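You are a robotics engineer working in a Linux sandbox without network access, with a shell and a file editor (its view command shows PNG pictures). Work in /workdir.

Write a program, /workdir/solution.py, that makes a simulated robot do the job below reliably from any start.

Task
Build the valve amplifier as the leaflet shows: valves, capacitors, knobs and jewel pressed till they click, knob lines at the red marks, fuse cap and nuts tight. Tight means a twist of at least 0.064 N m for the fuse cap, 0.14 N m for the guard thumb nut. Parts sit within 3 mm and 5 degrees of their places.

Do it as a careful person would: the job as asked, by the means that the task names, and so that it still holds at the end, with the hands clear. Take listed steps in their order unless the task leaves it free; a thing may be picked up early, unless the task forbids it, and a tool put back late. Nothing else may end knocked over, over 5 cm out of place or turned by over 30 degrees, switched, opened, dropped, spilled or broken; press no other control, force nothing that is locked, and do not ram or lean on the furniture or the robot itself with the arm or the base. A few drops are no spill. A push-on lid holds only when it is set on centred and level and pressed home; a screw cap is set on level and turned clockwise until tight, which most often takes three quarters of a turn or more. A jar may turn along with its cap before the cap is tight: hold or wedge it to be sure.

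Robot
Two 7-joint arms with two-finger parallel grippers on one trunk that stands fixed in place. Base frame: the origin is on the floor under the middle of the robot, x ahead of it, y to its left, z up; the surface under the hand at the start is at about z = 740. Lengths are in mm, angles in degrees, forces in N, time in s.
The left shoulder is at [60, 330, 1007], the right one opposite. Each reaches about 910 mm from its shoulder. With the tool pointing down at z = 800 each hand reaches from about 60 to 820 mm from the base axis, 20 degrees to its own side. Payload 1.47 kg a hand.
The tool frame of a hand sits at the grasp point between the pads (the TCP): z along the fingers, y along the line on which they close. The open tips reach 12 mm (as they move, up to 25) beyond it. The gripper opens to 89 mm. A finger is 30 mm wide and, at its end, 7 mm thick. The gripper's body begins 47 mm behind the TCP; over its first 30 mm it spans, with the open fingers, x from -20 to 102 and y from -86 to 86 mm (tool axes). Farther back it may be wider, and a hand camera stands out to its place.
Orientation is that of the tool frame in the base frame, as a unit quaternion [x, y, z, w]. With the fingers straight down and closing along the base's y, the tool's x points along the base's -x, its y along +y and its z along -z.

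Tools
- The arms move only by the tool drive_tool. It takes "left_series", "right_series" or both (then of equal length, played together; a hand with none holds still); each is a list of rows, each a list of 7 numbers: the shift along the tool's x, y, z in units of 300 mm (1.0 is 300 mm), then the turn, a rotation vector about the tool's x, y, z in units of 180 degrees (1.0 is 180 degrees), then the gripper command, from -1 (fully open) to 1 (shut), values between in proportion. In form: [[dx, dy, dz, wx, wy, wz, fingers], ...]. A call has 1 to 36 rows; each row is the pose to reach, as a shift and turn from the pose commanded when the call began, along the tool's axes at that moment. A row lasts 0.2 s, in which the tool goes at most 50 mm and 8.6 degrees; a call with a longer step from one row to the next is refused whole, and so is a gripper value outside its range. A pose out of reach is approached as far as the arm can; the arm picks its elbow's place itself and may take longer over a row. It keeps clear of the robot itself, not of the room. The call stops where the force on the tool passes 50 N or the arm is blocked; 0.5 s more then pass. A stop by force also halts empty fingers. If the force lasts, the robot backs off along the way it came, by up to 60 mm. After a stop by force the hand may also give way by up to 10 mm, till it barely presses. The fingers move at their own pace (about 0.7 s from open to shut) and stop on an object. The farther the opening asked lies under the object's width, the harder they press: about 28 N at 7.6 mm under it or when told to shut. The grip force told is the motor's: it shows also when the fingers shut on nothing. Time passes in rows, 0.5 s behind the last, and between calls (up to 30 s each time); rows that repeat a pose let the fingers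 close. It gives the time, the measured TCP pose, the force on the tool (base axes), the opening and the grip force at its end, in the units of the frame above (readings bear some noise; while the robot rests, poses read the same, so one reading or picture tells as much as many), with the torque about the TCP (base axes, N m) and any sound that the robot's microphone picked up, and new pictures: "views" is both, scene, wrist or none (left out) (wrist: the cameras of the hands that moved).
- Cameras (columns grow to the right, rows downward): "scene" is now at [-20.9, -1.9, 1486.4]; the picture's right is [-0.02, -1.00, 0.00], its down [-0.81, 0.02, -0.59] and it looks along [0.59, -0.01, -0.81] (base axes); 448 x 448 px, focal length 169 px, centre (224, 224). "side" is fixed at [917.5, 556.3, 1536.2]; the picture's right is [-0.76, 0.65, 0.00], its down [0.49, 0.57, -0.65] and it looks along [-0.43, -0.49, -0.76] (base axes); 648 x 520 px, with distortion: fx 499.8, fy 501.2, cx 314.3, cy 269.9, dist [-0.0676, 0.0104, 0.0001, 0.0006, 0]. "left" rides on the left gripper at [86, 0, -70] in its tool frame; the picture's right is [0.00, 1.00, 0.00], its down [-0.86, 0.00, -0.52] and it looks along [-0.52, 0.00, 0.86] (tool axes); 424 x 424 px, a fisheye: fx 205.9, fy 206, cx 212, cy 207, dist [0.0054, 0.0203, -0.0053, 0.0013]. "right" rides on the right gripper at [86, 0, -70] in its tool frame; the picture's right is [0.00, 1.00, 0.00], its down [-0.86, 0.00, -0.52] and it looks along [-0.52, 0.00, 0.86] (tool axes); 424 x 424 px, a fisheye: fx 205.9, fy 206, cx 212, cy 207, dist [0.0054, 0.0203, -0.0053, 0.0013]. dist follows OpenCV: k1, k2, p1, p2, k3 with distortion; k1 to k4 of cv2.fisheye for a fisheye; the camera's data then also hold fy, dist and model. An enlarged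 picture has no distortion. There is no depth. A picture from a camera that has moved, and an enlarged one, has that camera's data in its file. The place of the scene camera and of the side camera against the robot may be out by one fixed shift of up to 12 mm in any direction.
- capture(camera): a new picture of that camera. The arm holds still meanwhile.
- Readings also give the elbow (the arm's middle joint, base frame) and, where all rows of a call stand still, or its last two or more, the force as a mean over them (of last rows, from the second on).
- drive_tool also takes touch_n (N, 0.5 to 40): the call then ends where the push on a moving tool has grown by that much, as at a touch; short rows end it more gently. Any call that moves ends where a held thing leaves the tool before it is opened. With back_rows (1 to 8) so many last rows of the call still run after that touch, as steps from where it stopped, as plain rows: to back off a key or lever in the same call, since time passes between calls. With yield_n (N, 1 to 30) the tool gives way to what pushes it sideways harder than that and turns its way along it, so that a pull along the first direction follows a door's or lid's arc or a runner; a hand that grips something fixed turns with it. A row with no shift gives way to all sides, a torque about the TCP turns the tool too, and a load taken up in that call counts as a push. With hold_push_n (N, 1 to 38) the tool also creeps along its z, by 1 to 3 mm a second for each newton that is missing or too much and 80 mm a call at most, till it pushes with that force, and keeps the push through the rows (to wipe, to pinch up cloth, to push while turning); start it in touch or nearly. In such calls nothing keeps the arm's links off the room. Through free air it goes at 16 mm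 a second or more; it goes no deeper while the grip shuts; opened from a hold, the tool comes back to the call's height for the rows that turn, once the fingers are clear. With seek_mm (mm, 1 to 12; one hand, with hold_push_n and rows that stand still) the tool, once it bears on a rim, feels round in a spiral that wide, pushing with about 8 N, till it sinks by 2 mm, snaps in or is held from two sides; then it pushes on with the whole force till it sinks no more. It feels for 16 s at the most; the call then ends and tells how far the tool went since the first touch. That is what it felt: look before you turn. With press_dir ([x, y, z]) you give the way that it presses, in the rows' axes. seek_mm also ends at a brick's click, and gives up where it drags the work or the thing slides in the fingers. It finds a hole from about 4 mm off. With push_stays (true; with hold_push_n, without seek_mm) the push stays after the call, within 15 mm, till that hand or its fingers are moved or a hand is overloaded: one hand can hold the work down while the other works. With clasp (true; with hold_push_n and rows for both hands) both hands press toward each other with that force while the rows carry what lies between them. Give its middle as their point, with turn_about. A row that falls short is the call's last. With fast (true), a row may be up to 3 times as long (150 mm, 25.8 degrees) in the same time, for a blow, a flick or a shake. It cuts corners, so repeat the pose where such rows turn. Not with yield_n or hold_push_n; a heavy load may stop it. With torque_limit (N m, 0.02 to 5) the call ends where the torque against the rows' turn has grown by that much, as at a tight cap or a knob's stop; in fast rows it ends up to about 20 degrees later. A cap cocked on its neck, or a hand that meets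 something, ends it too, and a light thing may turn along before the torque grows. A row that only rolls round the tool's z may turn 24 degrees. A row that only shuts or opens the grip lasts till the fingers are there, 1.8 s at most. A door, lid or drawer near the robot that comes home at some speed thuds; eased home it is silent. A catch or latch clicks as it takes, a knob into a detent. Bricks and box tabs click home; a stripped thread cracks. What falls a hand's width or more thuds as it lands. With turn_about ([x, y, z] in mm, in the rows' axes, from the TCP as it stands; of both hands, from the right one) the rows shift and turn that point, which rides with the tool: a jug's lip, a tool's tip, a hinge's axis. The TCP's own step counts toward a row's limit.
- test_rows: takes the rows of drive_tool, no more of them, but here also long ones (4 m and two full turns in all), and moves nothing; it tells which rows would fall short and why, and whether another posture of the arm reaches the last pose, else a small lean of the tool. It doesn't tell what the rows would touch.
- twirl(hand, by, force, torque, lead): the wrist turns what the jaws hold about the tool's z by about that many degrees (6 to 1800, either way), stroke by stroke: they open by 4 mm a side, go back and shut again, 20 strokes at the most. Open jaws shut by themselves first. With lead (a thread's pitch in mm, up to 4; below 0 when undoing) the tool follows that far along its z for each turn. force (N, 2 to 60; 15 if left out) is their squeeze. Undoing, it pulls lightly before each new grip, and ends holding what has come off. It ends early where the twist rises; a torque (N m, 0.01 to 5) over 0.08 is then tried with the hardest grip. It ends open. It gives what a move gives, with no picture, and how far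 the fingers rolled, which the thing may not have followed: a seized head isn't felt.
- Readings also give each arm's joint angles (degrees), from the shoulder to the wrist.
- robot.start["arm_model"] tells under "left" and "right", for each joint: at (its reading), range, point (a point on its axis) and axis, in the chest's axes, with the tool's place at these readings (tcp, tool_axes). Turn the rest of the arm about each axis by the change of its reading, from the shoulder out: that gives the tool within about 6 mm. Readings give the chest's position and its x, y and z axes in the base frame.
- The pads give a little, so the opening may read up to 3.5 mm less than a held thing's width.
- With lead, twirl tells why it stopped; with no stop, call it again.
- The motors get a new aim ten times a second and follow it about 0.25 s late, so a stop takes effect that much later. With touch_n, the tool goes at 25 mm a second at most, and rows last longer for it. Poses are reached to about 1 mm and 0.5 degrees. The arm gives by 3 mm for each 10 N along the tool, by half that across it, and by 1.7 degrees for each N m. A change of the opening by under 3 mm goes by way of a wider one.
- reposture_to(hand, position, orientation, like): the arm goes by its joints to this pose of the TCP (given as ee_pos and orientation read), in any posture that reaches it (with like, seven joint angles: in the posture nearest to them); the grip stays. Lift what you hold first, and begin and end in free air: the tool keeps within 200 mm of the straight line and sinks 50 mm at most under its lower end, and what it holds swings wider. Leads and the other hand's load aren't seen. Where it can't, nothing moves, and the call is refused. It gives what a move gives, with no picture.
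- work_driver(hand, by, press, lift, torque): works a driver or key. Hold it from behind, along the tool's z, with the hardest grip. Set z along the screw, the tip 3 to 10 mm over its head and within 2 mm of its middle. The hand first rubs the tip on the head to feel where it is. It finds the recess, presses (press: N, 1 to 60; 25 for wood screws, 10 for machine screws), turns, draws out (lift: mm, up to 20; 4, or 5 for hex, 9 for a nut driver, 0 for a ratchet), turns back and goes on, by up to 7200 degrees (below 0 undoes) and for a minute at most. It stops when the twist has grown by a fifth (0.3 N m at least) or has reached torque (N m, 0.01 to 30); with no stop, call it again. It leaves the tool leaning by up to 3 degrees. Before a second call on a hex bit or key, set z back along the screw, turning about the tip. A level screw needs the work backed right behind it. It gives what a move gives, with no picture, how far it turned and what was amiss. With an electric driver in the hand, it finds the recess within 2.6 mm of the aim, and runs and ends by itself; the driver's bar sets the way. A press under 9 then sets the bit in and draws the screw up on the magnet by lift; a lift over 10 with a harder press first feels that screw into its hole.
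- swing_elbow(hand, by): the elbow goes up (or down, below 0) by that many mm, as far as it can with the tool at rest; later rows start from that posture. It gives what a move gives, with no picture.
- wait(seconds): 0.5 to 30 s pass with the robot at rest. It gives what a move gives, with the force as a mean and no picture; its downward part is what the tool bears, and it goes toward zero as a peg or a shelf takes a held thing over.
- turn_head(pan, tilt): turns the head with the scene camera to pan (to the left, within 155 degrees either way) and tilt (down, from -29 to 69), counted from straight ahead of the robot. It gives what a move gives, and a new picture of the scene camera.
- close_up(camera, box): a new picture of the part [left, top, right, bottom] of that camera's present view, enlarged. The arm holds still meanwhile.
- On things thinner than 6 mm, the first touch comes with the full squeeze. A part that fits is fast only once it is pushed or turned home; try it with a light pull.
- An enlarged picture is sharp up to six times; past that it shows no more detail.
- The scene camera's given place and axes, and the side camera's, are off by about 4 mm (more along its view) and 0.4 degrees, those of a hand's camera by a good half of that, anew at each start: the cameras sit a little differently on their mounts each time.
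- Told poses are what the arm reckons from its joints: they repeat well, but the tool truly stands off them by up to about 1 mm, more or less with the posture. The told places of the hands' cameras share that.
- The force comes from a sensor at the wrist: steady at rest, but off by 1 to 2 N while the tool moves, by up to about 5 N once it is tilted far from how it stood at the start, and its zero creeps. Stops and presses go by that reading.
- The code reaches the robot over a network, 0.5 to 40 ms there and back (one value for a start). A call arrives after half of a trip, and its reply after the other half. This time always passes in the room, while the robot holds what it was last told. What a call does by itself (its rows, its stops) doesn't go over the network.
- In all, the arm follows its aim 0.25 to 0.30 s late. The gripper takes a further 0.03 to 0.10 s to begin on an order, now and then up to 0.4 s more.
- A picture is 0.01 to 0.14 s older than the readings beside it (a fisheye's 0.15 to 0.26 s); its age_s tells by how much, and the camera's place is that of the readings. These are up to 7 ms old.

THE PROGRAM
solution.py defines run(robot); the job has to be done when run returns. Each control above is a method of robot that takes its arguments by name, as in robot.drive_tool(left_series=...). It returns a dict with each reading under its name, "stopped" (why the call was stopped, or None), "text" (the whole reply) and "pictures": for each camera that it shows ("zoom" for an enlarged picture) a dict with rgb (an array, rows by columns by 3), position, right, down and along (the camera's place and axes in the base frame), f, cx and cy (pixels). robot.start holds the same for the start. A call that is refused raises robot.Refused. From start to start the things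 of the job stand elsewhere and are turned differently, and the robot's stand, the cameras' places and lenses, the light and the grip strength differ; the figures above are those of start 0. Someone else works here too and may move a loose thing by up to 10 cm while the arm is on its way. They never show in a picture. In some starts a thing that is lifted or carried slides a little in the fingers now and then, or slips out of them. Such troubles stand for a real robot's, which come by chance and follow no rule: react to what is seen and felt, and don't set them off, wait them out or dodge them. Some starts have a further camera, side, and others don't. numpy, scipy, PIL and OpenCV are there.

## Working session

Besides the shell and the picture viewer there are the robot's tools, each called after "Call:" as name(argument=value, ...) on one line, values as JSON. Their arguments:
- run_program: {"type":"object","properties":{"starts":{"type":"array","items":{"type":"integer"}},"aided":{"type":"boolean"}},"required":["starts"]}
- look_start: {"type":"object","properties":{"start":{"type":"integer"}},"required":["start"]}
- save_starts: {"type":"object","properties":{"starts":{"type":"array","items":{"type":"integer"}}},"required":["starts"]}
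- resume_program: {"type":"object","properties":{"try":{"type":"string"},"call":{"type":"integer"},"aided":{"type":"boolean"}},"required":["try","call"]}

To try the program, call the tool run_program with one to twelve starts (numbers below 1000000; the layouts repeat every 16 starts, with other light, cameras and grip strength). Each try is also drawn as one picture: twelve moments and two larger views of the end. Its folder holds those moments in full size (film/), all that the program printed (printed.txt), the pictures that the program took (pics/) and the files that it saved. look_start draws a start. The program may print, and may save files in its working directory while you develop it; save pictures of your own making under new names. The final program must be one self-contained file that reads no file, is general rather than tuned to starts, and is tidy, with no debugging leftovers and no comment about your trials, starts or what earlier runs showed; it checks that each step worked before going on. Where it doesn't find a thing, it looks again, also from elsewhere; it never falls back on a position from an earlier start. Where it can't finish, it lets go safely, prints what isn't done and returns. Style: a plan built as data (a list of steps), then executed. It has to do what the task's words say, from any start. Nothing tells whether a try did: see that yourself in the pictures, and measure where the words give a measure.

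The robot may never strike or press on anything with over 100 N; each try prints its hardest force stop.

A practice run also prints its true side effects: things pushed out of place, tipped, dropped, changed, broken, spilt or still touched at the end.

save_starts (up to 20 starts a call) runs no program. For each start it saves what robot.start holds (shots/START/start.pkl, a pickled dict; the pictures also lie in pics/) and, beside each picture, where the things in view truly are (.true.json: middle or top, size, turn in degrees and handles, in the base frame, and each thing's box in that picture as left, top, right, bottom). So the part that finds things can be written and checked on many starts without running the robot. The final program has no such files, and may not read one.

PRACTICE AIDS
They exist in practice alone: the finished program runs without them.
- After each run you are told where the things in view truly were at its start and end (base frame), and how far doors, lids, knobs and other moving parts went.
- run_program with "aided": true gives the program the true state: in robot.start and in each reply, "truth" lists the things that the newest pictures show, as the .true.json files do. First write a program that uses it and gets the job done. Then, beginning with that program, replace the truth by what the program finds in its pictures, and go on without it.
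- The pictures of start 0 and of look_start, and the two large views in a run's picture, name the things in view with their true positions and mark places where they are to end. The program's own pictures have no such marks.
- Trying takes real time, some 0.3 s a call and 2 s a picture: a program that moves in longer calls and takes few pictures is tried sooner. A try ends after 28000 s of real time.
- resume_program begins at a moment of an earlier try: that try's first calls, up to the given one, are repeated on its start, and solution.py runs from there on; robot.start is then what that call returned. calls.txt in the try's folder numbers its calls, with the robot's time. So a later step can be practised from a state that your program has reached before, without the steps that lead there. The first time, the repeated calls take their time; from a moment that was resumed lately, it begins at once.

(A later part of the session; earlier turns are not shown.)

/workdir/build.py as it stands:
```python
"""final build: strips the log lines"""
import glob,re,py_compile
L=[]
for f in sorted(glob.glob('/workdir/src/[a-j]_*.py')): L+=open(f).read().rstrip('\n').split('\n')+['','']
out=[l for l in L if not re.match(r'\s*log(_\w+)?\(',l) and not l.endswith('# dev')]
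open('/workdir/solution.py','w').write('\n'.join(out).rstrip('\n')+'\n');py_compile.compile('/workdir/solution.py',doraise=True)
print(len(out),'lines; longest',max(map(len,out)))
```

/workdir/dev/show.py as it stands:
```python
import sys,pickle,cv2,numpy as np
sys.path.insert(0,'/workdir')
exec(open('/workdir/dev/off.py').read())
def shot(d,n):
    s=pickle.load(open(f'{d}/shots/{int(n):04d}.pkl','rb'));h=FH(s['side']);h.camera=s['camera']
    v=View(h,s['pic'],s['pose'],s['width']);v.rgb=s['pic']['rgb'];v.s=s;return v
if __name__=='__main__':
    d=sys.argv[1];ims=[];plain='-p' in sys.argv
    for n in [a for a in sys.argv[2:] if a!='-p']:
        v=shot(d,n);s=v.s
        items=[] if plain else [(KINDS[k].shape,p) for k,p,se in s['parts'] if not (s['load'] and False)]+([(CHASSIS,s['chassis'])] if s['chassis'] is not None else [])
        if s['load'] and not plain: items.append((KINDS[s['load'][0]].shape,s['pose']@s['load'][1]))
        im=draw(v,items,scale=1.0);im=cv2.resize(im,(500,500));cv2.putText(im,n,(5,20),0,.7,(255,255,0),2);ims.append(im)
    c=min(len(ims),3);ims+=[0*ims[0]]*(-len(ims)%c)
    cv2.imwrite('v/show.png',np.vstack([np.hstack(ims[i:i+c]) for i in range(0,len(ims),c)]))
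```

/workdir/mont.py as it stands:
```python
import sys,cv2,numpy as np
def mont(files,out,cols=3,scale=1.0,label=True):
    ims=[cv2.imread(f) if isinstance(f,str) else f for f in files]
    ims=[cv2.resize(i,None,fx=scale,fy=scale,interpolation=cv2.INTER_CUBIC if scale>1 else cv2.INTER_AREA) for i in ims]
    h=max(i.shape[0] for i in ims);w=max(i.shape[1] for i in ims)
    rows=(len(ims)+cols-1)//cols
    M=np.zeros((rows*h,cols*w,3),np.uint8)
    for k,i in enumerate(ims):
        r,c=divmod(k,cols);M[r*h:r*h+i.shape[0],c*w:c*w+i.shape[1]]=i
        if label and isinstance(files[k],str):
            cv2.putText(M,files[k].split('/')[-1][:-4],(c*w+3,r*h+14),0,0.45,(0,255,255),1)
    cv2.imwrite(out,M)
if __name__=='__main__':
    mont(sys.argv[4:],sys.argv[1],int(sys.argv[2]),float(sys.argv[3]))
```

```bash
cd /workdir && cat dev/off.py dev/t6.py dev/t14.py; nproc; cat dv.sh; ls -la v/bench*.pkl | head -3
```

```text
import pickle,glob,numpy as np,cv2,sys,time,os
sys.path.insert(0,'/workdir');os.chdir('/workdir')
from mont import mont
np.set_printoptions(precision=2,suppress=True,linewidth=200)
LOG=[]
def log(*a): LOG.append(' '.join(str(x) for x in a))
for f in sorted(glob.glob('src/[a-h]_*.py')): exec(compile(open(f).read(),f,'exec'))
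class FR: start=pickle.load(open('shots/0/start.pkl','rb'))
def FH(side): return Hand(FR,dict(FR.start),side)
def load(path,hands=None):
    S,T=pickle.load(open(glob.glob(path+'/shots.pkl')[0],'rb'));H=hands or {k:FH(k) for k in('left','right')};V=[]
    for s in S:
        v=View(H[s['side']],s['pic'],s['pose'],s['width']);v.tag=s['tag'];v.rgb=s['pic']['rgb'];V.append(v)
    return V,T,H
def tpose(t): return standing(t['centre'][0],t['centre'][1],t['foot_top_z'][0],t['yaw'])
def draw(v,items,scale=1.5,gain=1.3,crop=None):
    im=cv2.resize(np.clip(v.rgb[:,:,::-1]*gain,0,255).astype(np.uint8),None,fx=scale,fy=scale,interpolation=cv2.INTER_CUBIC)
    for shape,pose in items:
        P=edges_seen(shape,pose,v)[0]
        if not len(P): continue
        U=v.project(P)
        for u,ok in zip(U,v.shows(U)): cv2.circle(im,(int((u[0]+.5)*scale),int((u[1]+.5)*scale)),1,(0,255,0) if ok else (0,0,255),-1)
    if crop:
        u=(v.project(apply(pose,UP*shape.size[2]/2))+.5)*scale;im=cv2.getRectSubPix(im,(crop,crop),tuple(u))
    return im
def calib(V,T,H,tag='chassis'):
    ch=[t for t in T if 'chassis' in t['name']][0];C=[v for v in V if v.tag==tag]
    p=fit(CHASSIS,tpose(ch),C,(20,20,0,0,0,5),(6,6,4,3,2,1.5,1,1),hands=list(H.values()));return p,C
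def bench(n):
    c,tr,P,bare,cl=pickle.load(open(f'v/bench{n}.pkl','rb'));B=Bench(c)
    B.trays,B.parts,B.clutter,B.stale=tr,[Part(KINDS[k],p) for k,p in P],cl,False;return B
exec(open('dev/off.py').read())
H=[FH('right'),FH('left')]
for n in map(int,sys.argv[1:]):
    B=bench(n);t0=time.time();o=f'{n}';way=chassis_way(B,H,6)
    if way.any():
        h,tool,w=plan_chassis_drag(B,H,way);room=B.free(within(B.chassis,CHASSIS.size,3));B.chassis=shift(*way)@B.chassis
        gap=room[cell_of(apply(B.chassis,box_points((280,190,0),10)))].min()
        o+=f' pull {way[:2]} {h.side[0]} w{w} lean{180-tilt_of(tool):.0f} gap {gap:.0f} again {chassis_way(B,H,25)}'
    o+='\n    '
    for st in PLAN:
        if not B.loose(st.kind): o+=' MISSING';continue
        p=min(B.loose(st.kind),key=lambda p:p.middle[0]);o+=' '+''.join(w[0] for w in st.kind.name.split())+':'
        if st.kind is PLATE and (way:=tray_way(B,H)).any(): plan_tray_drag(B,H,way);B.trays[0]=shift(*way)@B.trays[0];p.pose=shift(*way)@p.pose;o+=f'[tray {way[:2]}]'
        for k in range(5):
            T=plan_transfer(B,H,p,st)
            if not T:
                q=blocker_of(B,H,p)
                if q: q.pose=plan_transfer(B,H,q).goal;o+=f'(clear {q.kind.name})';continue
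                o+=f'FAIL{p.middle[:2].round()}';p.seated=True;p.pose=B.seat(st);break
            lean=180-tilt_of(p.pose@inverse(T.grip))
            o+=('' if T.hand.sign*p.middle[1]>0 else 'X')+(f'L{lean:.0f}/' if lean>1 else '')+f'{T.cost:.0f}'+('' if T.to_seat else '>')
            p.pose=T.goal
            if T.to_seat: p.seated=True;break
    print(o,f'{time.time()-t0:.0f}s',flush=True)
# re-map from the last survey of a dev run: t14.py run firstshot state
exec(open('/workdir/dev/show.py').read().split("if __name__")[0])
d=sys.argv[1];n0=int(sys.argv[2]);fs=[int(f[-8:-4]) for f in sorted(glob.glob(d+'/shots/*.pkl')) if int(f[-8:-4])>=n0][:36]
V=[shot(d,n) for n in fs];s=V[0].s;H={k:FH(k) for k in('left','right')}
for v in V: H[v.s['side']].camera=v.s['camera'];v.hand=H[v.s['side']]
B=Bench(s['chassis']);B.parts=[Part(KINDS[k],p,se) for k,p,se in s['parts']];t0=time.time();B.update(V);print(*LOG,f'{time.time()-t0:.0f}s',sep='\n')
for p in B.parts:
    if not p.seated and (not p.upright or p.kind is PLATE):
        T=plan_transfer(B,list(H.values()),p,[st for st in PLAN if st.kind is p.kind][-1])
        print(p.kind.name,p.middle,T and (T.hand.side,T.width,T.to_seat,round(T.cost,1),T.goal[:3,3],round(180-tilt_of(p.pose@inverse(T.grip)))))
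2
#!/bin/bash
# dev build: ./dv.sh [state.pkl] [last]
cd /workdir; (cat src/[a-i]_*.py dev/debug.py; echo "RESUME='$1'; LAST=${2:-99}"; cat ${3:-dev/main.py}) > solution.py; python3 -m py_compile solution.py
-rw-r--r-- 1 agent agent 150840 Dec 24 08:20 v/bench16.pkl
-rw-r--r-- 1 agent agent 150840 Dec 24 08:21 v/bench17.pkl
-rw-r--r-- 1 agent agent 150840 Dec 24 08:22 v/bench18.pkl
```

```bash
cd /workdir && export OMP_NUM_THREADS=1; (timeout 550 python3 dev/t6.py 16 17 18 19 20 21 22 23 > v/p1.txt 2>&1 &) ; timeout 550 python3 dev/t6.py 24 25 26 27 28 29 30 31 > v/p2.txt 2>&1; sleep 15; cat v/p1.txt v/p2.txt
```

```text
16
     c:4 c:4 tc:6 sv:6 lv:5 lv:L10/15 sv:7 f:4 fc:X5 j:6 k:5 k:6 s:5 s:6 gp:4 tn:5 tn:5 5s
17 pull [-20  20] l w66 lean0 gap 15 again [0. 0. 0.]
     c:6 c:4 tc:10 sv:8>XL40/14>4 lv:8 lv:8 sv:7 f:4 fc:5 j:6 k:5 k:6 s:5 s:5 gp:4 tn:5 tn:5 11s
18 pull [-140  -20] l w66 lean0 gap 42 again [0. 0. 0.]
     c:4 c:4 tc:X6 sv:6 lv:6 lv:6 sv:7 f:5 fc:6 j:6 k:5 k:5 s:6 s:6 gp:5 tn:5 tn:L20/14>X5 7s
19 pull [-130   20] r w66 lean0 gap 39 again [0. 0. 0.]
     c:4 c:L10/7 tc:6 sv:4 lv:6 lv:6 sv:7 f:X4 fc:X4 j:7 k:5 k:5 s:5 s:6 gp:4 tn:5 tn:5 7s
20 pull [-30  50] r w66 lean0 gap 33 again [0. 0. 0.]
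     c:4 c:L40/13>X4 tc:6 sv:4 lv:L20/14 lv:L60/20>6 sv:8 f:4 fc:5 j:6 k:7 k:6 s:6 s:7 gp:[tray [-40  10]]5 tn:5 tn:5 9s
21 pull [-190   30] r w66 lean0 gap 24 again [0. 0. 0.]
     c:4 c:L20/9 tc:7 sv:4 lv:L20/24 lv:L30/12>5 sv:7 f:5 fc:7 j:6 k:5 k:5 s:6 s:L10/8 gp:[tray [-60   0]]5 tn:L30/25>X5 tn:6 9s
22 pull [-60   0] l w52 lean0 gap 15 again [0. 0. 0.]
     c:4 c:5 tc:6 sv:5 lv:8 lv:L10/14>L40/15>6 sv:7 f:4 fc:5 j:6 k:6 k:6 s:5 s:6 gp:4 tn:5 tn:L20/14>X5 12s
23 pull [-40  20] r w66 lean0 gap 55 again [0. 0. 0.]
     c:4 c:L20/19>L40/16>4 tc:X6 sv:6 lv:8 lv:L20/17 sv:8 f:4 fc:5 j:6 k:5 k:5 s:6 s:5 gp:5 tn:5 tn:5 9s
24
     c:4 c:4 tc:6 sv:5 lv:10 lv:10 sv:8 f:4 fc:5 j:6 k:4 k:4 s:5 s:5 gp:4 tn:8 tn:18 5s
25
     c:4 c:L10/8 tc:6 sv:4 lv:9 lv:L10/19 sv:9 f:4 fc:5 j:6 k:5 k:6 s:5 s:5 gp:4 tn:6 tn:5 6s
26 pull [-80  30] r w66 lean0 gap 58 again [0. 0. 0.]
     c:4 c:4 tc:6 sv:5 lv:L10/14 lv:L30/11>7 sv:8 f:4 fc:5 j:6 k:5 k:6 s:6 s:5 gp:4 tn:5 tn:5 8s
27 pull [-130  -70] l w66 lean0 gap 12 again [0. 0. 0.]
     c:5 c:L20/10 tc:7 sv:6 lv:L20/9>7 lv:L50/16>8 sv:9 f:5 fc:6 j:L10/13 k:6 k:8 s:8 s:L10/8 gp:[tray [-80 -80]]5 tn:5 tn:5 10s
28 pull [-60  20] r w66 lean0 gap 45 again [0. 0. 0.]
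     c:4>XL30/16>4 c:L30/24>XL40/15>4 tc:6 sv:5 lv:L20/25 lv:L10/17>L40/15>6 sv:7 f:4 fc:14 j:8 k:6 k:5 s:7 s:5 gp:4 tn:5 tn:L20/9>5 18s
29 pull [-120  -10] l w52 lean0 gap 51 again [0. 0. 0.]
     c:6>XL30/17>4 c:L20/12 tc:6 sv:5 lv:L20/16 lv:L30/11>X6 sv:L20/9>X8 f:4 fc:5 j:7 k:5 k:6 s:5 s:6 gp:5 tn:5 tn:5 12s
30 pull [-80  50] r w66 lean0 gap 30 again [0. 0. 0.]
     c:4 c:L20/11 tc:6 sv:5 lv:L20/43 lv:L30/11>6 sv:7 f:X4 fc:6 j:6 k:6 k:6 s:6 s:7 gp:[tray [-20  20]]5 tn:5 tn:5 8s
31
     c:4 c:6 tc:12 sv:4 lv:8 lv:8 sv:9 f:4 fc:5 j:6 k:4 k:5 s:5 s:5 gp:4 tn:5 tn:5 6s
```

```bash
cd /workdir && python3 build.py && awk 'length>120{print FILENAME": "FNR": "length}' solution.py; python3 -m pyflakes solution.py 2>&1 | head; grep -n "log\b\|log_\|traceback\|# dev" solution.py | head; cp solution.py v/final_035.py; rm -rf v/src_035; cp -r src v/src_035
```

```text
1777 lines; longest 120
python3.13: No module named pyflakes
331:        self.colours = cv2.GaussianBlur(np.log(picture['rgb'].astype(np.float32) + 10), (0, 0), 0.8)
```

Call:
run_program(starts=[59,60,61,63,64,65,66,67])

```text
start 59: the program ran to its end; ended at 2094 s after 1407 calls; force stops 0; side effects: none; picture: runs/035_start59/film.png
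truly, at the start (base frame, mm): amplifier chassis middle [668.0, 101.0, 815.0], turned 174.0 degrees; guard plate middle [848.0, 380.0, 757.0], turned -88.0 degrees; transformer cover middle [743.0, 459.0, 771.0], turned -115.0 degrees; fuse middle [693.0, 289.0, 762.0], turned -88.0 degrees; spacer sleeve middle [769.0, 352.0, 788.0], turned -88.0 degrees; spacer sleeve middle [771.0, 292.0, 788.0], turned -88.0 degrees; fuse cap middle [721.0, 317.0, 757.0], turned -85.0 degrees; guard thumb nut middle [559.0, 538.0, 747.0], turned -39.0 degrees; guard thumb nut middle [574.0, 484.0, 747.0], turned 41.0 degrees; large valve middle [829.0, -147.0, 782.0], turned -68.0 degrees; small valve middle [734.0, -118.0, 773.0], turned -122.0 degrees; capacitor middle [751.0, -264.0, 773.0], turned -48.0 degrees; pointer knob middle [663.0, -123.0, 755.0], turned -98.0 degrees; large valve middle [914.0, -163.0, 776.0], turned -180.0 degrees; small valve middle [754.0, -216.0, 773.0], turned -38.0 degrees; capacitor middle [838.0, -262.0, 773.0], turned -30.0 degrees
truly, at the end (base frame, mm): amplifier chassis middle [543.0, 40.0, 815.0], turned 157.0 degrees; guard plate middle [548.0, 51.0, 876.0], turned -23.0 degrees; transformer cover middle [520.0, -15.0, 814.0], turned 157.0 degrees; fuse middle [478.0, 144.0, 805.0], turned -111.0 degrees; spacer sleeve middle [651.0, 9.0, 831.0], turned -107.0 degrees; spacer sleeve middle [445.0, 95.0, 831.0], turned -92.0 degrees; fuse cap middle [478.0, 144.0, 814.0], turned -157.0 degrees; guard thumb nut middle [651.0, 8.0, 885.0], turned -34.0 degrees; guard thumb nut middle [444.0, 95.0, 885.0], turned -90.0 degrees; large valve middle [569.0, 45.0, 825.0], turned 158.0 degrees; small valve middle [607.0, 29.0, 817.0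], turned 159.0 degrees; capacitor middle [591.0, -45.0, 818.0], turned 4.0 degrees; pointer knob middle [538.0, 119.0, 800.0], turned 157.0 degrees; large valve middle [528.0, 62.0, 825.0], turned 157.0 degrees; small valve middle [489.0, 78.0, 816.0], turned 158.0 degrees; capacitor middle [448.0, 15.0, 818.0], turned -21.0 degrees
starting over: the guard plate slipped out of the fingers
The amplifier is built.

start 60: the program ran to its end; ended at 2023 s after 1158 calls; force stops 0; side effects: none; picture: runs/035_start60/film.png
truly, at the start (base frame, mm): amplifier chassis middle [591.0, 1.0, 815.0], turned 158.0 degrees; guard plate middle [750.0, 335.0, 757.0], turned -90.0 degrees; transformer cover middle [662.0, 410.0, 771.0], turned -90.0 degrees; fuse middle [592.0, 250.0, 762.0], turned -90.0 degrees; spacer sleeve middle [670.0, 310.0, 788.0], turned -90.0 degrees; spacer sleeve middle [670.0, 250.0, 788.0], turned -90.0 degrees; fuse cap middle [531.0, 330.0, 751.0], turned -144.0 degrees; guard thumb nut middle [809.0, 501.0, 747.0], turned 142.0 degrees; guard thumb nut middle [605.0, 418.0, 753.0], turned 12.0 degrees; large valve middle [800.0, -125.0, 776.0], turned -35.0 degrees; small valve middle [629.0, -227.0, 773.0], turned 128.0 degrees; capacitor middle [690.0, -373.0, 758.0], turned -99.0 degrees; pointer knob middle [584.0, -237.0, 755.0], turned 7.0 degrees; large valve middle [819.0, -282.0, 754.0], turned -76.0 degrees; small valve middle [650.0, -280.0, 773.0], turned -36.0 degrees; capacitor middle [888.0, -336.0, 752.0], turned 76.0 degrees
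truly, at the end (base frame, mm): amplifier chassis middle [532.0, 25.0, 815.0], turned 151.0 degrees; guard plate middle [538.0, 36.0, 876.0], turned -29.0 degrees; transformer cover middle [503.0, -28.0, 814.0], turned -29.0 degrees; fuse middle [479.0, 134.0, 805.0], turned -119.0 degrees; spacer sleeve middle [635.0, -19.0, 831.0], turned 171.0 degrees; spacer sleeve middle [441.0, 90.0, 831.0], turned -96.0 degrees; fuse cap middle [478.0, 134.0, 814.0], turned 140.0 degrees; guard thumb nut middle [440.0, 90.0, 885.0], turned 92.0 degrees; guard thumb nut middle [636.0, -19.0, 885.0], turned -6.0 degrees; large valve middle [558.0, 26.0, 825.0], turned 150.0 degrees; small valve middle [595.0, 6.0, 816.0], turned 150.0 degrees; capacitor middle [571.0, -66.0, 819.0], turned -37.0 degrees; pointer knob middle [535.0, 103.0, 800.0], turned 150.0 degrees; large valve middle [519.0, 47.0, 825.0], turned 152.0 degrees; small valve middle [483.0, 68.0, 816.0], turned 152.0 degrees; capacitor middle [434.0, 10.0, 818.0], turned 72.0 degrees
starting over: the capacitor faces another way than it seemed to
starting over: the transformer cover does not go home
The amplifier is built.

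start 61: the program ran to its end; ended at 563 s after 347 calls; force stops 0; side effects: none; picture: runs/035_start61/film.png
truly, at the start (base frame, mm): amplifier chassis middle [627.0, 82.0, 815.0], turned -94.0 degrees; guard plate middle [756.0, 423.0, 757.0], turned -87.0 degrees; transformer cover middle [665.0, 469.0, 771.0], turned -70.0 degrees; fuse middle [603.0, 331.0, 762.0], turned -87.0 degrees; spacer sleeve middle [678.0, 394.0, 788.0], turned -87.0 degrees; spacer sleeve middle [681.0, 334.0, 788.0], turned -87.0 degrees; fuse cap middle [589.0, 441.0, 757.0], turned 43.0 degrees; guard thumb nut middle [385.0, 469.0, 747.0], turned 46.0 degrees; guard thumb nut middle [505.0, 476.0, 747.0], turned 67.0 degrees; large valve middle [830.0, -185.0, 776.0], turned -121.0 degrees; small valve middle [789.0, -33.0, 767.0], turned 135.0 degrees; capacitor middle [663.0, -285.0, 758.0], turned -33.0 degrees; pointer knob middle [596.0, -175.0, 755.0], turned -62.0 degrees; large valve middle [873.0, -245.0, 776.0], turned -35.0 degrees; small valve middle [644.0, -250.0, 773.0], turned -41.0 degrees; capacitor middle [843.0, -331.0, 767.0], turned -30.0 degrees
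truly, at the end (base frame, mm): amplifier chassis middle [517.0, 78.0, 815.0], turned -94.0 degrees; guard plate middle [756.0, 423.0, 757.0], turned -87.0 degrees; transformer cover middle [665.0, 469.0, 771.0], turned -70.0 degrees; fuse middle [603.0, 331.0, 762.0], turned -87.0 degrees; spacer sleeve middle [678.0, 394.0, 788.0], turned -87.0 degrees; spacer sleeve middle [681.0, 334.0, 788.0], turned -87.0 degrees; fuse cap middle [589.0, 441.0, 757.0], turned 43.0 degrees; guard thumb nut middle [385.0, 469.0, 747.0], turned 46.0 degrees; guard thumb nut middle [505.0, 476.0, 747.0], turned 67.0 degrees; large valve middle [830.0, -185.0, 776.0], turned -121.0 degrees; small valve middle [789.0, -33.0, 767.0], turned 135.0 degrees; capacitor middle [450.0, -147.0, 752.0], turned 115.0 degrees; pointer knob middle [596.0, -175.0, 755.0], turned -62.0 degrees; large valve middle [873.0, -245.0, 776.0], turned -35.0 degrees; small valve middle [644.0, -250.0, 773.0], turned -41.0 degrees; capacitor middle [843.0, -331.0, 767.0], turned -30.0 degrees
starting over: the capacitor faces another way than it seemed to
starting over: the capacitor faces another way than it seemed to
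starting over: the capacitor faces another way than it seemed to
starting over: the capacitor faces another way than it seemed to
starting over: the capacitor faces another way than it seemed to
starting over: the capacitor faces another way than it seemed to
starting over: the capacitor faces another way than it seemed to
starting over: the capacitor faces another way than it seemed to
starting over: the capacitor faces another way than it seemed to
starting over: the capacitor faces another way than it seemed to
starting over: the capacitor faces another way than it seemed to
starting over: the capacitor faces another way than it seemed to
starting over: the capacitor faces another way than it seemed to
Giving up: it did not work after many tries. Not done: fit a capacitor, fit a capacitor, fit a transformer cover, fit a small valve, fit a large valve, fit a large valve, fit a small valve, fit a fuse, fit a fuse cap, fit a jewel, fit a knob, fit a knob, fit a sleeve, fit a sleeve, fit a guard plate, fit a thumb nut, fit a thumb nut

start 63: the program ran to its end; ended at 1602 s after 910 calls; force stops 0; side effects: none; picture: runs/035_start63/film.png
truly, at the start (base frame, mm): amplifier chassis middle [434.0, -2.0, 815.0], turned -168.0 degrees; guard plate middle [650.0, 285.0, 757.0], turned -90.0 degrees; transformer cover middle [305.0, 352.0, 765.0], turned -113.0 degrees; fuse middle [492.0, 200.0, 762.0], turned -90.0 degrees; spacer sleeve middle [570.0, 260.0, 788.0], turned -90.0 degrees; spacer sleeve middle [570.0, 200.0, 788.0], turned -90.0 degrees; fuse cap middle [381.0, 271.0, 751.0], turned 152.0 degrees; guard thumb nut middle [566.0, 338.0, 753.0], turned 128.0 degrees; guard thumb nut middle [488.0, 320.0, 753.0], turned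 -90.0 degrees; large valve middle [630.0, -252.0, 782.0], turned -68.0 degrees; small valve middle [531.0, -254.0, 773.0], turned -103.0 degrees; capacitor middle [593.0, -399.0, 773.0], turned -105.0 degrees; pointer knob middle [474.0, -259.0, 755.0], turned 31.0 degrees; large valve middle [758.0, -377.0, 776.0], turned -86.0 degrees; small valve middle [531.0, -345.0, 773.0], turned -101.0 degrees; capacitor middle [763.0, -429.0, 767.0], turned 154.0 degrees
truly, at the end (base frame, mm): amplifier chassis middle [434.0, -2.0, 815.0], turned -168.0 degrees; guard plate middle [431.0, 9.0, 876.0], turned 12.0 degrees; transformer cover middle [447.0, -61.0, 814.0], turned -168.0 degrees; fuse middle [321.0, 45.0, 805.0], turned 117.0 degrees; spacer sleeve middle [322.0, -14.0, 831.0], turned -167.0 degrees; spacer sleeve middle [540.0, 34.0, 831.0], turned -137.0 degrees; fuse cap middle [321.0, 45.0, 814.0], turned 98.0 degrees; guard thumb nut middle [322.0, -14.0, 885.0], turned 65.0 degrees; guard thumb nut middle [541.0, 34.0, 885.0], turned -154.0 degrees; large valve middle [452.0, 17.0, 825.0], turned -168.0 degrees; small valve middle [369.0, -2.0, 816.0], turned -166.0 degrees; capacitor middle [523.0, -44.0, 818.0], turned -47.0 degrees; pointer knob middle [453.0, 74.0, 800.0], turned -166.0 degrees; large valve middle [409.0, 7.0, 825.0], turned -167.0 degrees; small valve middle [493.0, 25.0, 816.0], turned -166.0 degrees; capacitor middle [370.0, -77.0, 818.0], turned 92.0 degrees
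The amplifier is built.

start 64: the program ran to its end; ended at 1744 s after 1111 calls; force stops 0; side effects: none; picture: runs/035_start64/film.png
truly, at the start (base frame, mm): amplifier chassis middle [479.0, -28.0, 815.0], turned 29.0 degrees; guard plate middle [700.0, 285.0, 757.0], turned -90.0 degrees; transformer cover middle [612.0, 360.0, 771.0], turned -90.0 degrees; spacer sleeve middle [620.0, 260.0, 788.0], turned -90.0 degrees; spacer sleeve middle [620.0, 200.0, 788.0], turned -90.0 degrees; fuse cap middle [420.0, 210.0, 751.0], turned 145.0 degrees; guard thumb nut middle [530.0, 361.0, 753.0], turned -24.0 degrees; guard thumb nut middle [452.0, 350.0, 747.0], turned -78.0 degrees; large valve middle [662.0, -260.0, 782.0], turned -62.0 degrees; small valve middle [589.0, -262.0, 773.0], turned -107.0 degrees; capacitor middle [593.0, -379.0, 773.0], turned 74.0 degrees; pointer knob middle [519.0, -266.0, 755.0], turned -57.0 degrees; large valve middle [812.0, -312.0, 776.0], turned -162.0 degrees; small valve middle [594.0, -336.0, 773.0], turned -32.0 degrees; capacitor middle [750.0, -347.0, 767.0], turned 61.0 degrees; pointer knob middle [502.0, -322.0, 755.0], turned 146.0 degrees
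truly, at the end (base frame, mm): amplifier chassis middle [479.0, -28.0, 815.0], turned 29.0 degrees; guard plate middle [485.0, -38.0, 876.0], turned 29.0 degrees; transformer cover middle [450.0, 25.0, 814.0], turned 29.0 degrees; spacer sleeve middle [387.0, -93.0, 831.0], turned 141.0 degrees; spacer sleeve middle [583.0, 17.0, 831.0], turned -83.0 degrees; fuse cap middle [600.0, -40.0, 814.0], turned 82.0 degrees; guard thumb nut middle [583.0, 16.0, 885.0], turned -89.0 degrees; guard thumb nut middle [387.0, -93.0, 885.0], turned -111.0 degrees; large valve middle [466.0, -50.0, 825.0], turned 29.0 degrees; small valve middle [429.0, -70.0, 816.0], turned 29.0 degrees; capacitor middle [381.0, -13.0, 819.0], turned -167.0 degrees; pointer knob middle [544.0, -72.0, 800.0], turned 28.0 degrees; large valve middle [505.0, -29.0, 825.0], turned 29.0 degrees; small valve middle [541.0, -8.0, 816.0], turned 28.0 degrees; capacitor middle [518.0, 63.0, 819.0], turned 30.0 degrees; pointer knob middle [482.0, -106.0, 800.0], turned 29.0 degrees
starting over: the transformer cover slipped out of the fingers
starting over: the knob is not where it was seen
The amplifier is built.

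start 65: the program ran to its end; ended at 1806 s after 1087 calls; force stops 0; side effects: none; picture: runs/035_start65/film.png
truly, at the start (base frame, mm): amplifier chassis middle [545.0, 20.0, 815.0], turned -90.0 degrees; guard plate middle [650.0, 335.0, 757.0], turned -90.0 degrees; transformer cover middle [778.0, 318.0, 765.0], turned -94.0 degrees; fuse middle [492.0, 250.0, 762.0], turned -90.0 degrees; spacer sleeve middle [570.0, 310.0, 788.0], turned -90.0 degrees; spacer sleeve middle [570.0, 250.0, 788.0], turned -90.0 degrees; fuse cap middle [533.0, 351.0, 757.0], turned 106.0 degrees; guard thumb nut middle [364.0, 404.0, 747.0], turned -171.0 degrees; guard thumb nut middle [413.0, 363.0, 747.0], turned 151.0 degrees; large valve middle [767.0, -287.0, 776.0], turned 132.0 degrees; small valve middle [565.0, -147.0, 752.0], turned 30.0 degrees; capacitor middle [609.0, -376.0, 773.0], turned 149.0 degrees; pointer knob middle [499.0, -221.0, 755.0], turned -61.0 degrees; large valve middle [641.0, -294.0, 782.0], turned -131.0 degrees; small valve middle [588.0, -326.0, 773.0], turned -117.0 degrees; capacitor middle [665.0, -354.0, 773.0], turned -64.0 degrees
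truly, at the end (base frame, mm): amplifier chassis middle [529.0, 34.0, 815.0], turned -89.0 degrees; guard plate middle [516.0, 34.0, 876.0], turned -89.0 degrees; transformer cover middle [589.0, 35.0, 814.0], turned -88.0 degrees; fuse middle [461.0, -67.0, 805.0], turned -164.0 degrees; spacer sleeve middle [514.0, 145.0, 831.0], turned -152.0 degrees; spacer sleeve middle [519.0, -78.0, 831.0], turned -149.0 degrees; fuse cap middle [461.0, -68.0, 814.0], turned -17.0 degrees; guard thumb nut middle [514.0, 146.0, 885.0], turned 171.0 degrees; guard thumb nut middle [519.0, -78.0, 885.0], turned 102.0 degrees; large valve middle [516.0, 12.0, 825.0], turned -89.0 degrees; small valve middle [513.0, 98.0, 817.0], turned -88.0 degrees; capacitor middle [587.0, 113.0, 818.0], turned 0.0 degrees; pointer knob middle [459.0, -3.0, 800.0], turned -89.0 degrees; large valve middle [514.0, 56.0, 825.0], turned -88.0 degrees; small valve middle [516.0, -30.0, 816.0], turned -91.0 degrees; capacitor middle [590.0, -42.0, 818.0], turned 57.0 degrees
starting over: the large valve is not where it was seen
The amplifier is built.

start 66: the program ran to its end; ended at 1754 s after 1051 calls; force stops 0; side effects: none; picture: runs/035_start66/film.png
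truly, at the start (base frame, mm): amplifier chassis middle [629.0, -79.0, 815.0], turned 31.0 degrees; guard plate middle [750.0, 235.0, 757.0], turned -90.0 degrees; transformer cover middle [439.0, 205.0, 765.0], turned -52.0 degrees; fuse middle [592.0, 150.0, 762.0], turned -90.0 degrees; spacer sleeve middle [670.0, 210.0, 788.0], turned -90.0 degrees; spacer sleeve middle [670.0, 150.0, 788.0], turned -90.0 degrees; fuse cap middle [588.0, 259.0, 757.0], turned -69.0 degrees; guard thumb nut middle [692.0, 404.0, 747.0], turned -141.0 degrees; guard thumb nut middle [497.0, 306.0, 747.0], turned 171.0 degrees; large valve middle [758.0, -323.0, 782.0], turned 95.0 degrees; small valve middle [679.0, -291.0, 773.0], turned 110.0 degrees; capacitor middle [641.0, -478.0, 773.0], turned -62.0 degrees; pointer knob middle [587.0, -316.0, 755.0], turned -55.0 degrees; large valve middle [708.0, -355.0, 782.0], turned -107.0 degrees; small valve middle [624.0, -371.0, 773.0], turned 170.0 degrees; capacitor middle [744.0, -446.0, 774.0], turned -85.0 degrees
truly, at the end (base frame, mm): amplifier chassis middle [503.0, -85.0, 815.0], turned 47.0 degrees; guard plate middle [513.0, -93.0, 876.0], turned 46.0 degrees; transformer cover middle [460.0, -44.0, 814.0], turned -133.0 degrees; fuse middle [623.0, -61.0, 805.0], turned -149.0 degrees; spacer sleeve middle [435.0, -175.0, 831.0], turned -166.0 degrees; spacer sleeve middle [589.0, -12.0, 831.0], turned -89.0 degrees; fuse cap middle [623.0, -61.0, 814.0], turned 153.0 degrees; guard thumb nut middle [589.0, -12.0, 885.0], turned 7.0 degrees; guard thumb nut middle [435.0, -175.0, 885.0], turned 96.0 degrees; large valve middle [529.0, -79.0, 825.0], turned 46.0 degrees; small valve middle [557.0, -48.0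, 816.0], turned 48.0 degrees; capacitor middle [406.0, -101.0, 818.0], turned 45.0 degrees; pointer knob middle [530.0, -159.0, 800.0], turned 47.0 degrees; large valve middle [498.0, -111.0, 825.0], turned 48.0 degrees; small valve middle [469.0, -142.0, 816.0], turned 44.0 degrees; capacitor middle [513.0, 12.0, 819.0], turned -113.0 degrees
starting over: the knob is not where it was seen
The amplifier is built.

start 67: the program ran to its end; ended at 1606 s after 926 calls; force stops 0; side effects: none; picture: runs/035_start67/film.png
truly, at the start (base frame, mm): amplifier chassis middle [589.0, -117.0, 815.0], turned 10.0 degrees; guard plate middle [716.0, 208.0, 757.0], turned -86.0 degrees; transformer cover middle [630.0, 255.0, 771.0], turned 15.0 degrees; fuse middle [565.0, 111.0, 762.0], turned -86.0 degrees; spacer sleeve middle [639.0, 177.0, 788.0], turned -86.0 degrees; spacer sleeve middle [643.0, 117.0, 788.0], turned -86.0 degrees; fuse cap middle [390.0, 76.0, 751.0], turned -145.0 degrees; guard thumb nut middle [399.0, 345.0, 747.0], turned -90.0 degrees; guard thumb nut middle [428.0, 301.0, 747.0], turned 47.0 degrees; large valve middle [732.0, -273.0, 776.0], turned 72.0 degrees; small valve middle [647.0, -281.0, 767.0], turned 67.0 degrees; capacitor middle [598.0, -497.0, 773.0], turned -11.0 degrees; pointer knob middle [522.0, -345.0, 755.0], turned -24.0 degrees; large valve middle [671.0, -451.0, 782.0], turned 127.0 degrees; small valve middle [583.0, -437.0, 773.0], turned -91.0 degrees; capacitor middle [779.0, -460.0, 767.0], turned 162.0 degrees
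truly, at the end (base frame, mm): amplifier chassis middle [485.0, -101.0, 815.0], turned 27.0 degrees; guard plate middle [491.0, -112.0, 876.0], turned 27.0 degrees; transformer cover middle [457.0, -47.0, 814.0], turned 26.0 degrees; spacer sleeve middle [390.0, -163.0, 831.0], turned 151.0 degrees; spacer sleeve middle [589.0, -61.0, 831.0], turned -87.0 degrees; fuse cap middle [606.0, -118.0, 814.0], turned 114.0 degrees; guard thumb nut middle [390.0, -162.0, 885.0], turned -98.0 degrees; guard thumb nut middle [590.0, -61.0, 885.0], turned -7.0 degrees; large valve middle [510.0, -103.0, 825.0], turned 27.0 degrees; small valve middle [548.0, -84.0, 817.0], turned 28.0 degrees; capacitor middle [388.0, -83.0, 818.0], turned -40.0 degrees; pointer knob middle [485.0, -179.0, 800.0], turned 27.0 degrees; large valve middle [471.0, -123.0, 825.0], turned 27.0 degrees; small valve middle [434.0, -142.0, 816.0], turned 26.0 degrees; capacitor middle [527.0, -12.0, 818.0], turned -171.0 degrees; pointer knob middle [548.0, -148.0, 800.0], turned 28.0 degrees
The amplifier is built.
```

```bash
cd /workdir; ls runs/035_start61 runs/035_start61/pics | head -30; ls runs/035_start61/pics | wc -l; sed -n 95,200p runs/035_start61/calls.txt | cut -c1-150
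```

```text
runs/035_start61:
calls.txt
film
film.png
pics
printed.txt
solution.py

runs/035_start61/pics:
000_left.json
000_left.png
000_right.json
000_right.png
000_scene.json
000_scene.png
000_side.json
000_side.png
006_zoom.json
006_zoom.png
007_zoom.json
007_zoom.png
010_zoom.json
010_zoom.png
011_zoom.json
011_zoom.png
015_zoom.json
015_zoom.png
016_zoom.json
016_zoom.png
019_zoom.json
200
95 79.5 s reposture_to
96 80.5 s drive_tool
97 80.5 s close_up
98 80.5 s close_up
99 82.6 s reposture_to
100 83.5 s drive_tool
101 83.5 s close_up
102 83.5 s close_up
103 85.7 s reposture_to
104 86.6 s drive_tool
105 86.7 s close_up
106 86.7 s close_up
107 88.8 s reposture_to
108 89.8 s drive_tool
109 89.8 s close_up
110 89.8 s close_up
111 122.9 s reposture_to
112 124.6 s drive_tool
113 126.8 s reposture_to
114 128.3 s drive_tool
115 129.6 s drive_tool
116 132.1 s drive_tool
117 133.2 s drive_tool
118 138.3 s drive_tool
119 140.3 s drive_tool
120 141.6 s drive_tool
121 142.9 s drive_tool
122 144.1 s reposture_to
123 145.1 s drive_tool
124 145.1 s close_up
125 148.3 s reposture_to
126 149.3 s drive_tool
127 149.3 s close_up
128 154.0 s reposture_to
129 155.7 s drive_tool
130 158.3 s reposture_to
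131 160.0 s drive_tool
132 160.0 s close_up
133 164.1 s reposture_to
134 165.0 s drive_tool
135 165.0 s close_up
136 169.5 s reposture_to
137 170.4 s drive_tool
138 172.4 s drive_tool
139 172.4 s close_up
140 173.1 s drive_tool
141 175.0 s drive_tool
142 176.7 s drive_tool
143 178.0 s drive_tool
144 179.9 s drive_tool
145 183.1 s reposture_to
146 184.1 s drive_tool
147 185.8 s drive_tool
148 189.1 s drive_tool
149 195.1 s drive_tool
150 196.2 s drive_tool
151 197.5 s drive_tool
152 203.6 s drive_tool
153 206.4 s reposture_to
154 207.3 s drive_tool
155 207.3 s close_up
156 210.1 s reposture_to
157 211.1 s drive_tool
158 211.1 s close_up
159 215.2 s reposture_to
160 216.1 s drive_tool
161 219.2 s reposture_to
162 220.9 s drive_tool
163 222.6 s drive_tool
164 222.6 s close_up
165 224.6 s drive_tool
166 230.8 s reposture_to
167 232.5 s drive_tool
168 235.7 s reposture_to
169 236.6 s drive_tool
170 236.6 s close_up
171 239.4 s reposture_to
172 240.4 s drive_tool
173 240.4 s close_up
174 244.5 s reposture_to
175 245.4 s drive_tool
176 248.5 s reposture_to
177 250.2 s drive_tool
178 252.1 s drive_tool
179 252.1 s close_up
180 254.1 s drive_tool
181 260.1 s reposture_to
182 261.8 s drive_tool
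183 265.0 s reposture_to
184 265.9 s drive_tool
185 265.9 s close_up
186 268.7 s reposture_to
187 269.6 s drive_tool
188 269.7 s close_up
189 273.8 s reposture_to
190 274.8 s drive_tool
191 277.1 s reposture_to
192 278.0 s drive_tool
193 279.9 s drive_tool
194 279.9 s close_up
195 281.9 s drive_tool
196 287.9 s reposture_to
197 289.6 s drive_tool
198 292.9 s reposture_to
199 293.8 s drive_tool
200 293.8 s close_up
```

View /workdir/runs/035_start61/film.png

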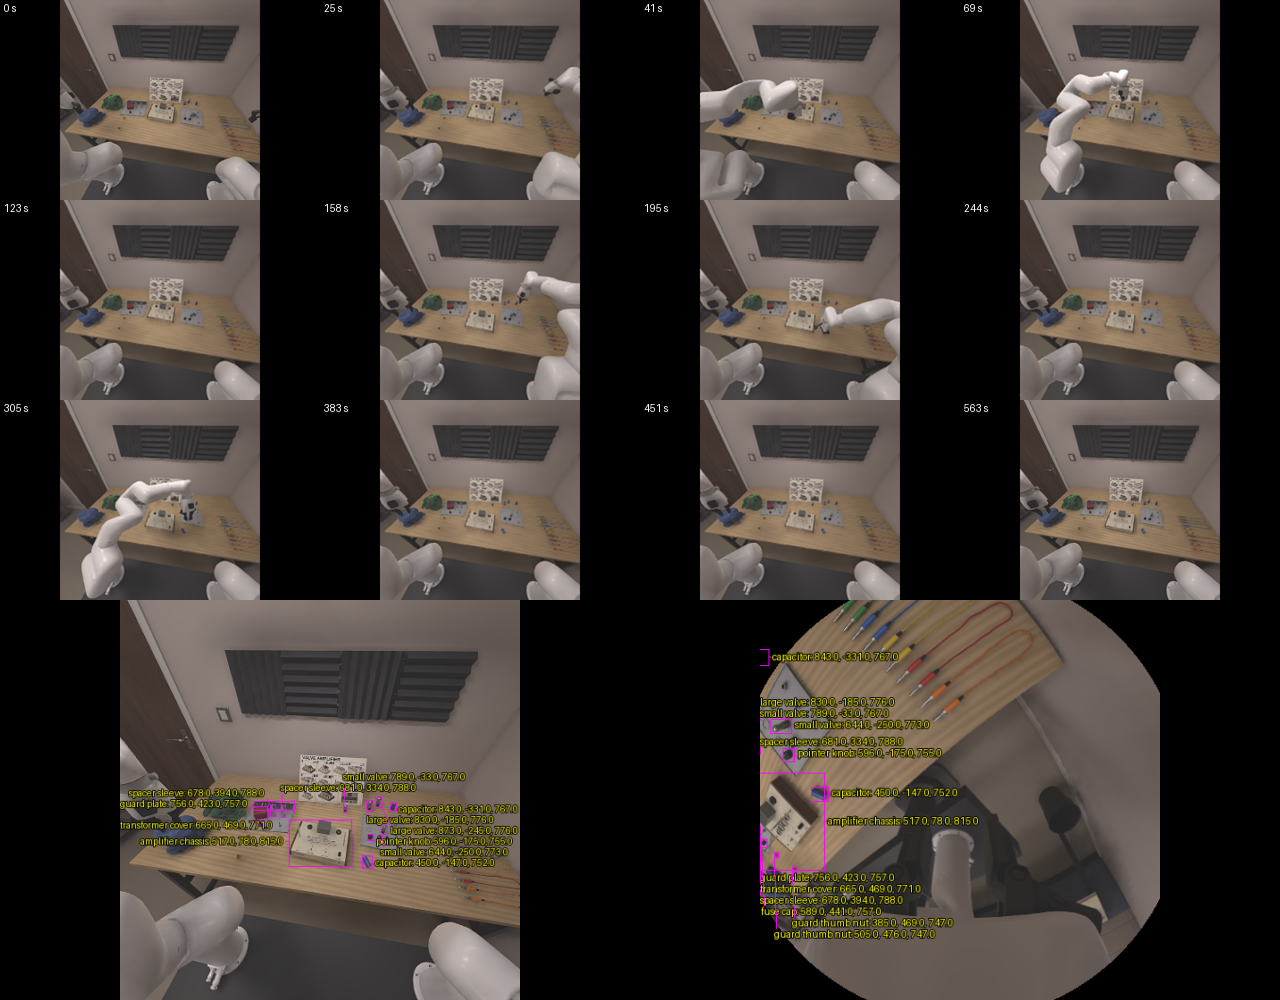

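```bash
cd /workdir && cat mont.py dev/pics.py | head -40; python3 - <<'E'
import cv2,numpy as np
ims=[cv2.resize(cv2.imread(f'runs/035_start61/pics/{n:03d}_zoom.png'),(400,400)) for n in (132,135,139,155,158,164,170,173,179)]
cv2.imwrite('v/a.png',np.vstack([np.hstack(ims[i:i+3]) for i in (0,3,6)]))
E
```

```text
import sys,cv2,numpy as np
def mont(files,out,cols=3,scale=1.0,label=True):
    ims=[cv2.imread(f) if isinstance(f,str) else f for f in files]
    ims=[cv2.resize(i,None,fx=scale,fy=scale,interpolation=cv2.INTER_CUBIC if scale>1 else cv2.INTER_AREA) for i in ims]
    h=max(i.shape[0] for i in ims);w=max(i.shape[1] for i in ims)
    rows=(len(ims)+cols-1)//cols
    M=np.zeros((rows*h,cols*w,3),np.uint8)
    for k,i in enumerate(ims):
        r,c=divmod(k,cols);M[r*h:r*h+i.shape[0],c*w:c*w+i.shape[1]]=i
        if label and isinstance(files[k],str):
            cv2.putText(M,files[k].split('/')[-1][:-4],(c*w+3,r*h+14),0,0.45,(0,255,255),1)
    cv2.imwrite(out,M)
if __name__=='__main__':
    mont(sys.argv[4:],sys.argv[1],int(sys.argv[2]),float(sys.argv[3]))
exec(open('/workdir/dev/off.py').read())
import json
from PIL import Image
HH=FH('left')
def pic(d,n,width=0):
    j=json.load(open(f'{d}/pics/{int(n):03d}_zoom.json'));j['rgb']=np.array(Image.open(f'{d}/pics/{int(n):03d}_zoom.png').convert('RGB'))
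    cam=np.eye(4);cam[:3,:3]=np.array([j['right'],j['down'],j['along']]).T;cam[:3,3]=j['position']
    v=View(HH,j,cam@inverse(CAMERA_MOUNT),width);v.rgb=j['rgb'];return v
def nums(d): return sorted(int(f.split('/')[-1].split('_')[0]) for f in glob.glob(d+'/pics/*_zoom.png'))[ WARN:0@0.009] global loadsave.cpp:275 findDecoder imread_('runs/035_start61/pics/132_zoom.png'): can't open/read file: check file path/integrity
Traceback (most recent call last):
  File "<stdin>", line 2, in <module>
cv2.error: OpenCV(4.12.0) /io/opencv/modules/imgproc/src/resize.cpp:4208: error: (-215:Assertion failed) !ssize.empty() in function 'resize'
```

View /workdir/v/a.png

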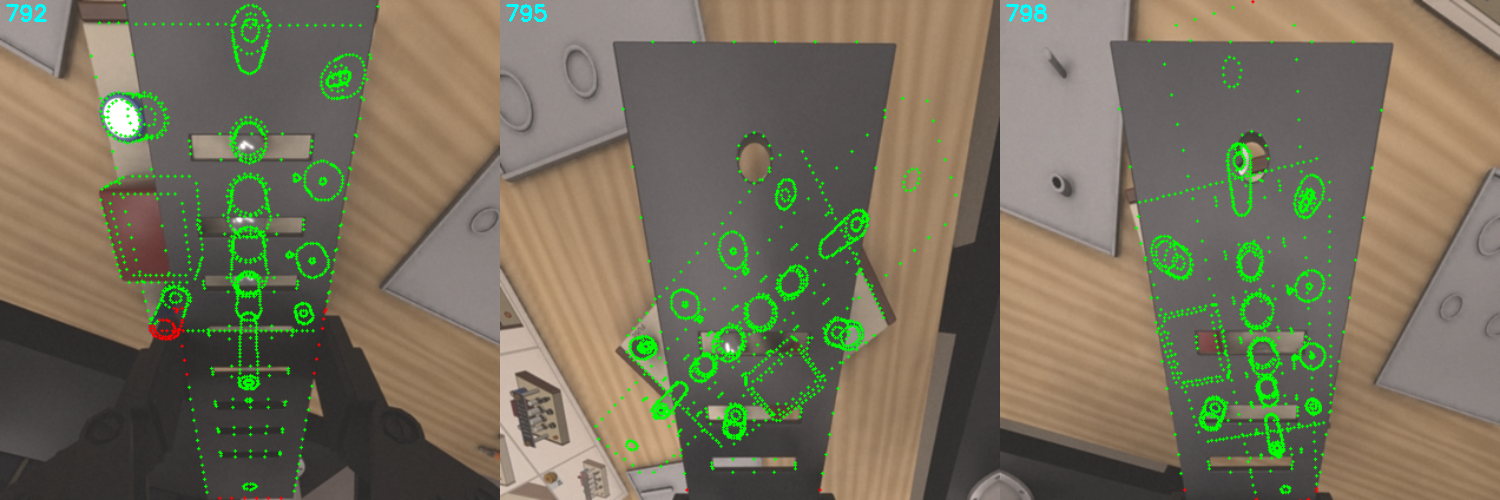

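```bash
cd /workdir && ls runs/035_start61/pics | grep png | tail -52 | tr '\n' ' '; python3 - <<'E'
import cv2,numpy as np
ims=[cv2.resize(cv2.imread(f'runs/035_start61/pics/{n+1:03d}_zoom.png'),(400,400)) for n in (132,135,139,155,158,164,170,173,179)]
cv2.imwrite('v/a.png',np.vstack([np.hstack(ims[i:i+3]) for i in (0,3,6)]))
E
```

```text
110_zoom.png 111_zoom.png 114_zoom.png 115_zoom.png 119_zoom.png 120_zoom.png 123_zoom.png 124_zoom.png 141_zoom.png 145_zoom.png 151_zoom.png 154_zoom.png 159_zoom.png 178_zoom.png 181_zoom.png 188_zoom.png 195_zoom.png 198_zoom.png 205_zoom.png 212_zoom.png 215_zoom.png 222_zoom.png 229_zoom.png 232_zoom.png 239_zoom.png 245_zoom.png 249_zoom.png 255_zoom.png 262_zoom.png 265_zoom.png 272_zoom.png 278_zoom.png 281_zoom.png 288_zoom.png 294_zoom.png 298_zoom.png 304_zoom.png 311_zoom.png 314_zoom.png 320_zoom.png 327_zoom.png 330_zoom.png 336_zoom.png 343_zoom.png 346_zoom.png 352_zoom.png 359_zoom.png 362_zoom.png 368_zoom.png 375_zoom.png 378_zoom.png 384_zoom.png [ WARN:0@0.007] global loadsave.cpp:275 findDecoder imread_('runs/035_start61/pics/133_zoom.png'): can't open/read file: check file path/integrity
Traceback (most recent call last):
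  File "<stdin>", line 2, in <module>
cv2.error: OpenCV(4.12.0) /io/opencv/modules/imgproc/src/resize.cpp:4208: error: (-215:Assertion failed) !ssize.empty() in function 'resize'
```

```bash
cd /workdir && python3 - <<'E'
import cv2,numpy as np
ims=[cv2.resize(cv2.imread(f'runs/035_start61/pics/{n:03d}_zoom.png'),(400,400)) for n in (151,154,159,178,181,188,195,198,205)]
cv2.imwrite('v/a.png',np.vstack([np.hstack(ims[i:i+3]) for i in (0,3,6)]))
E
```

```text
(no output)
```

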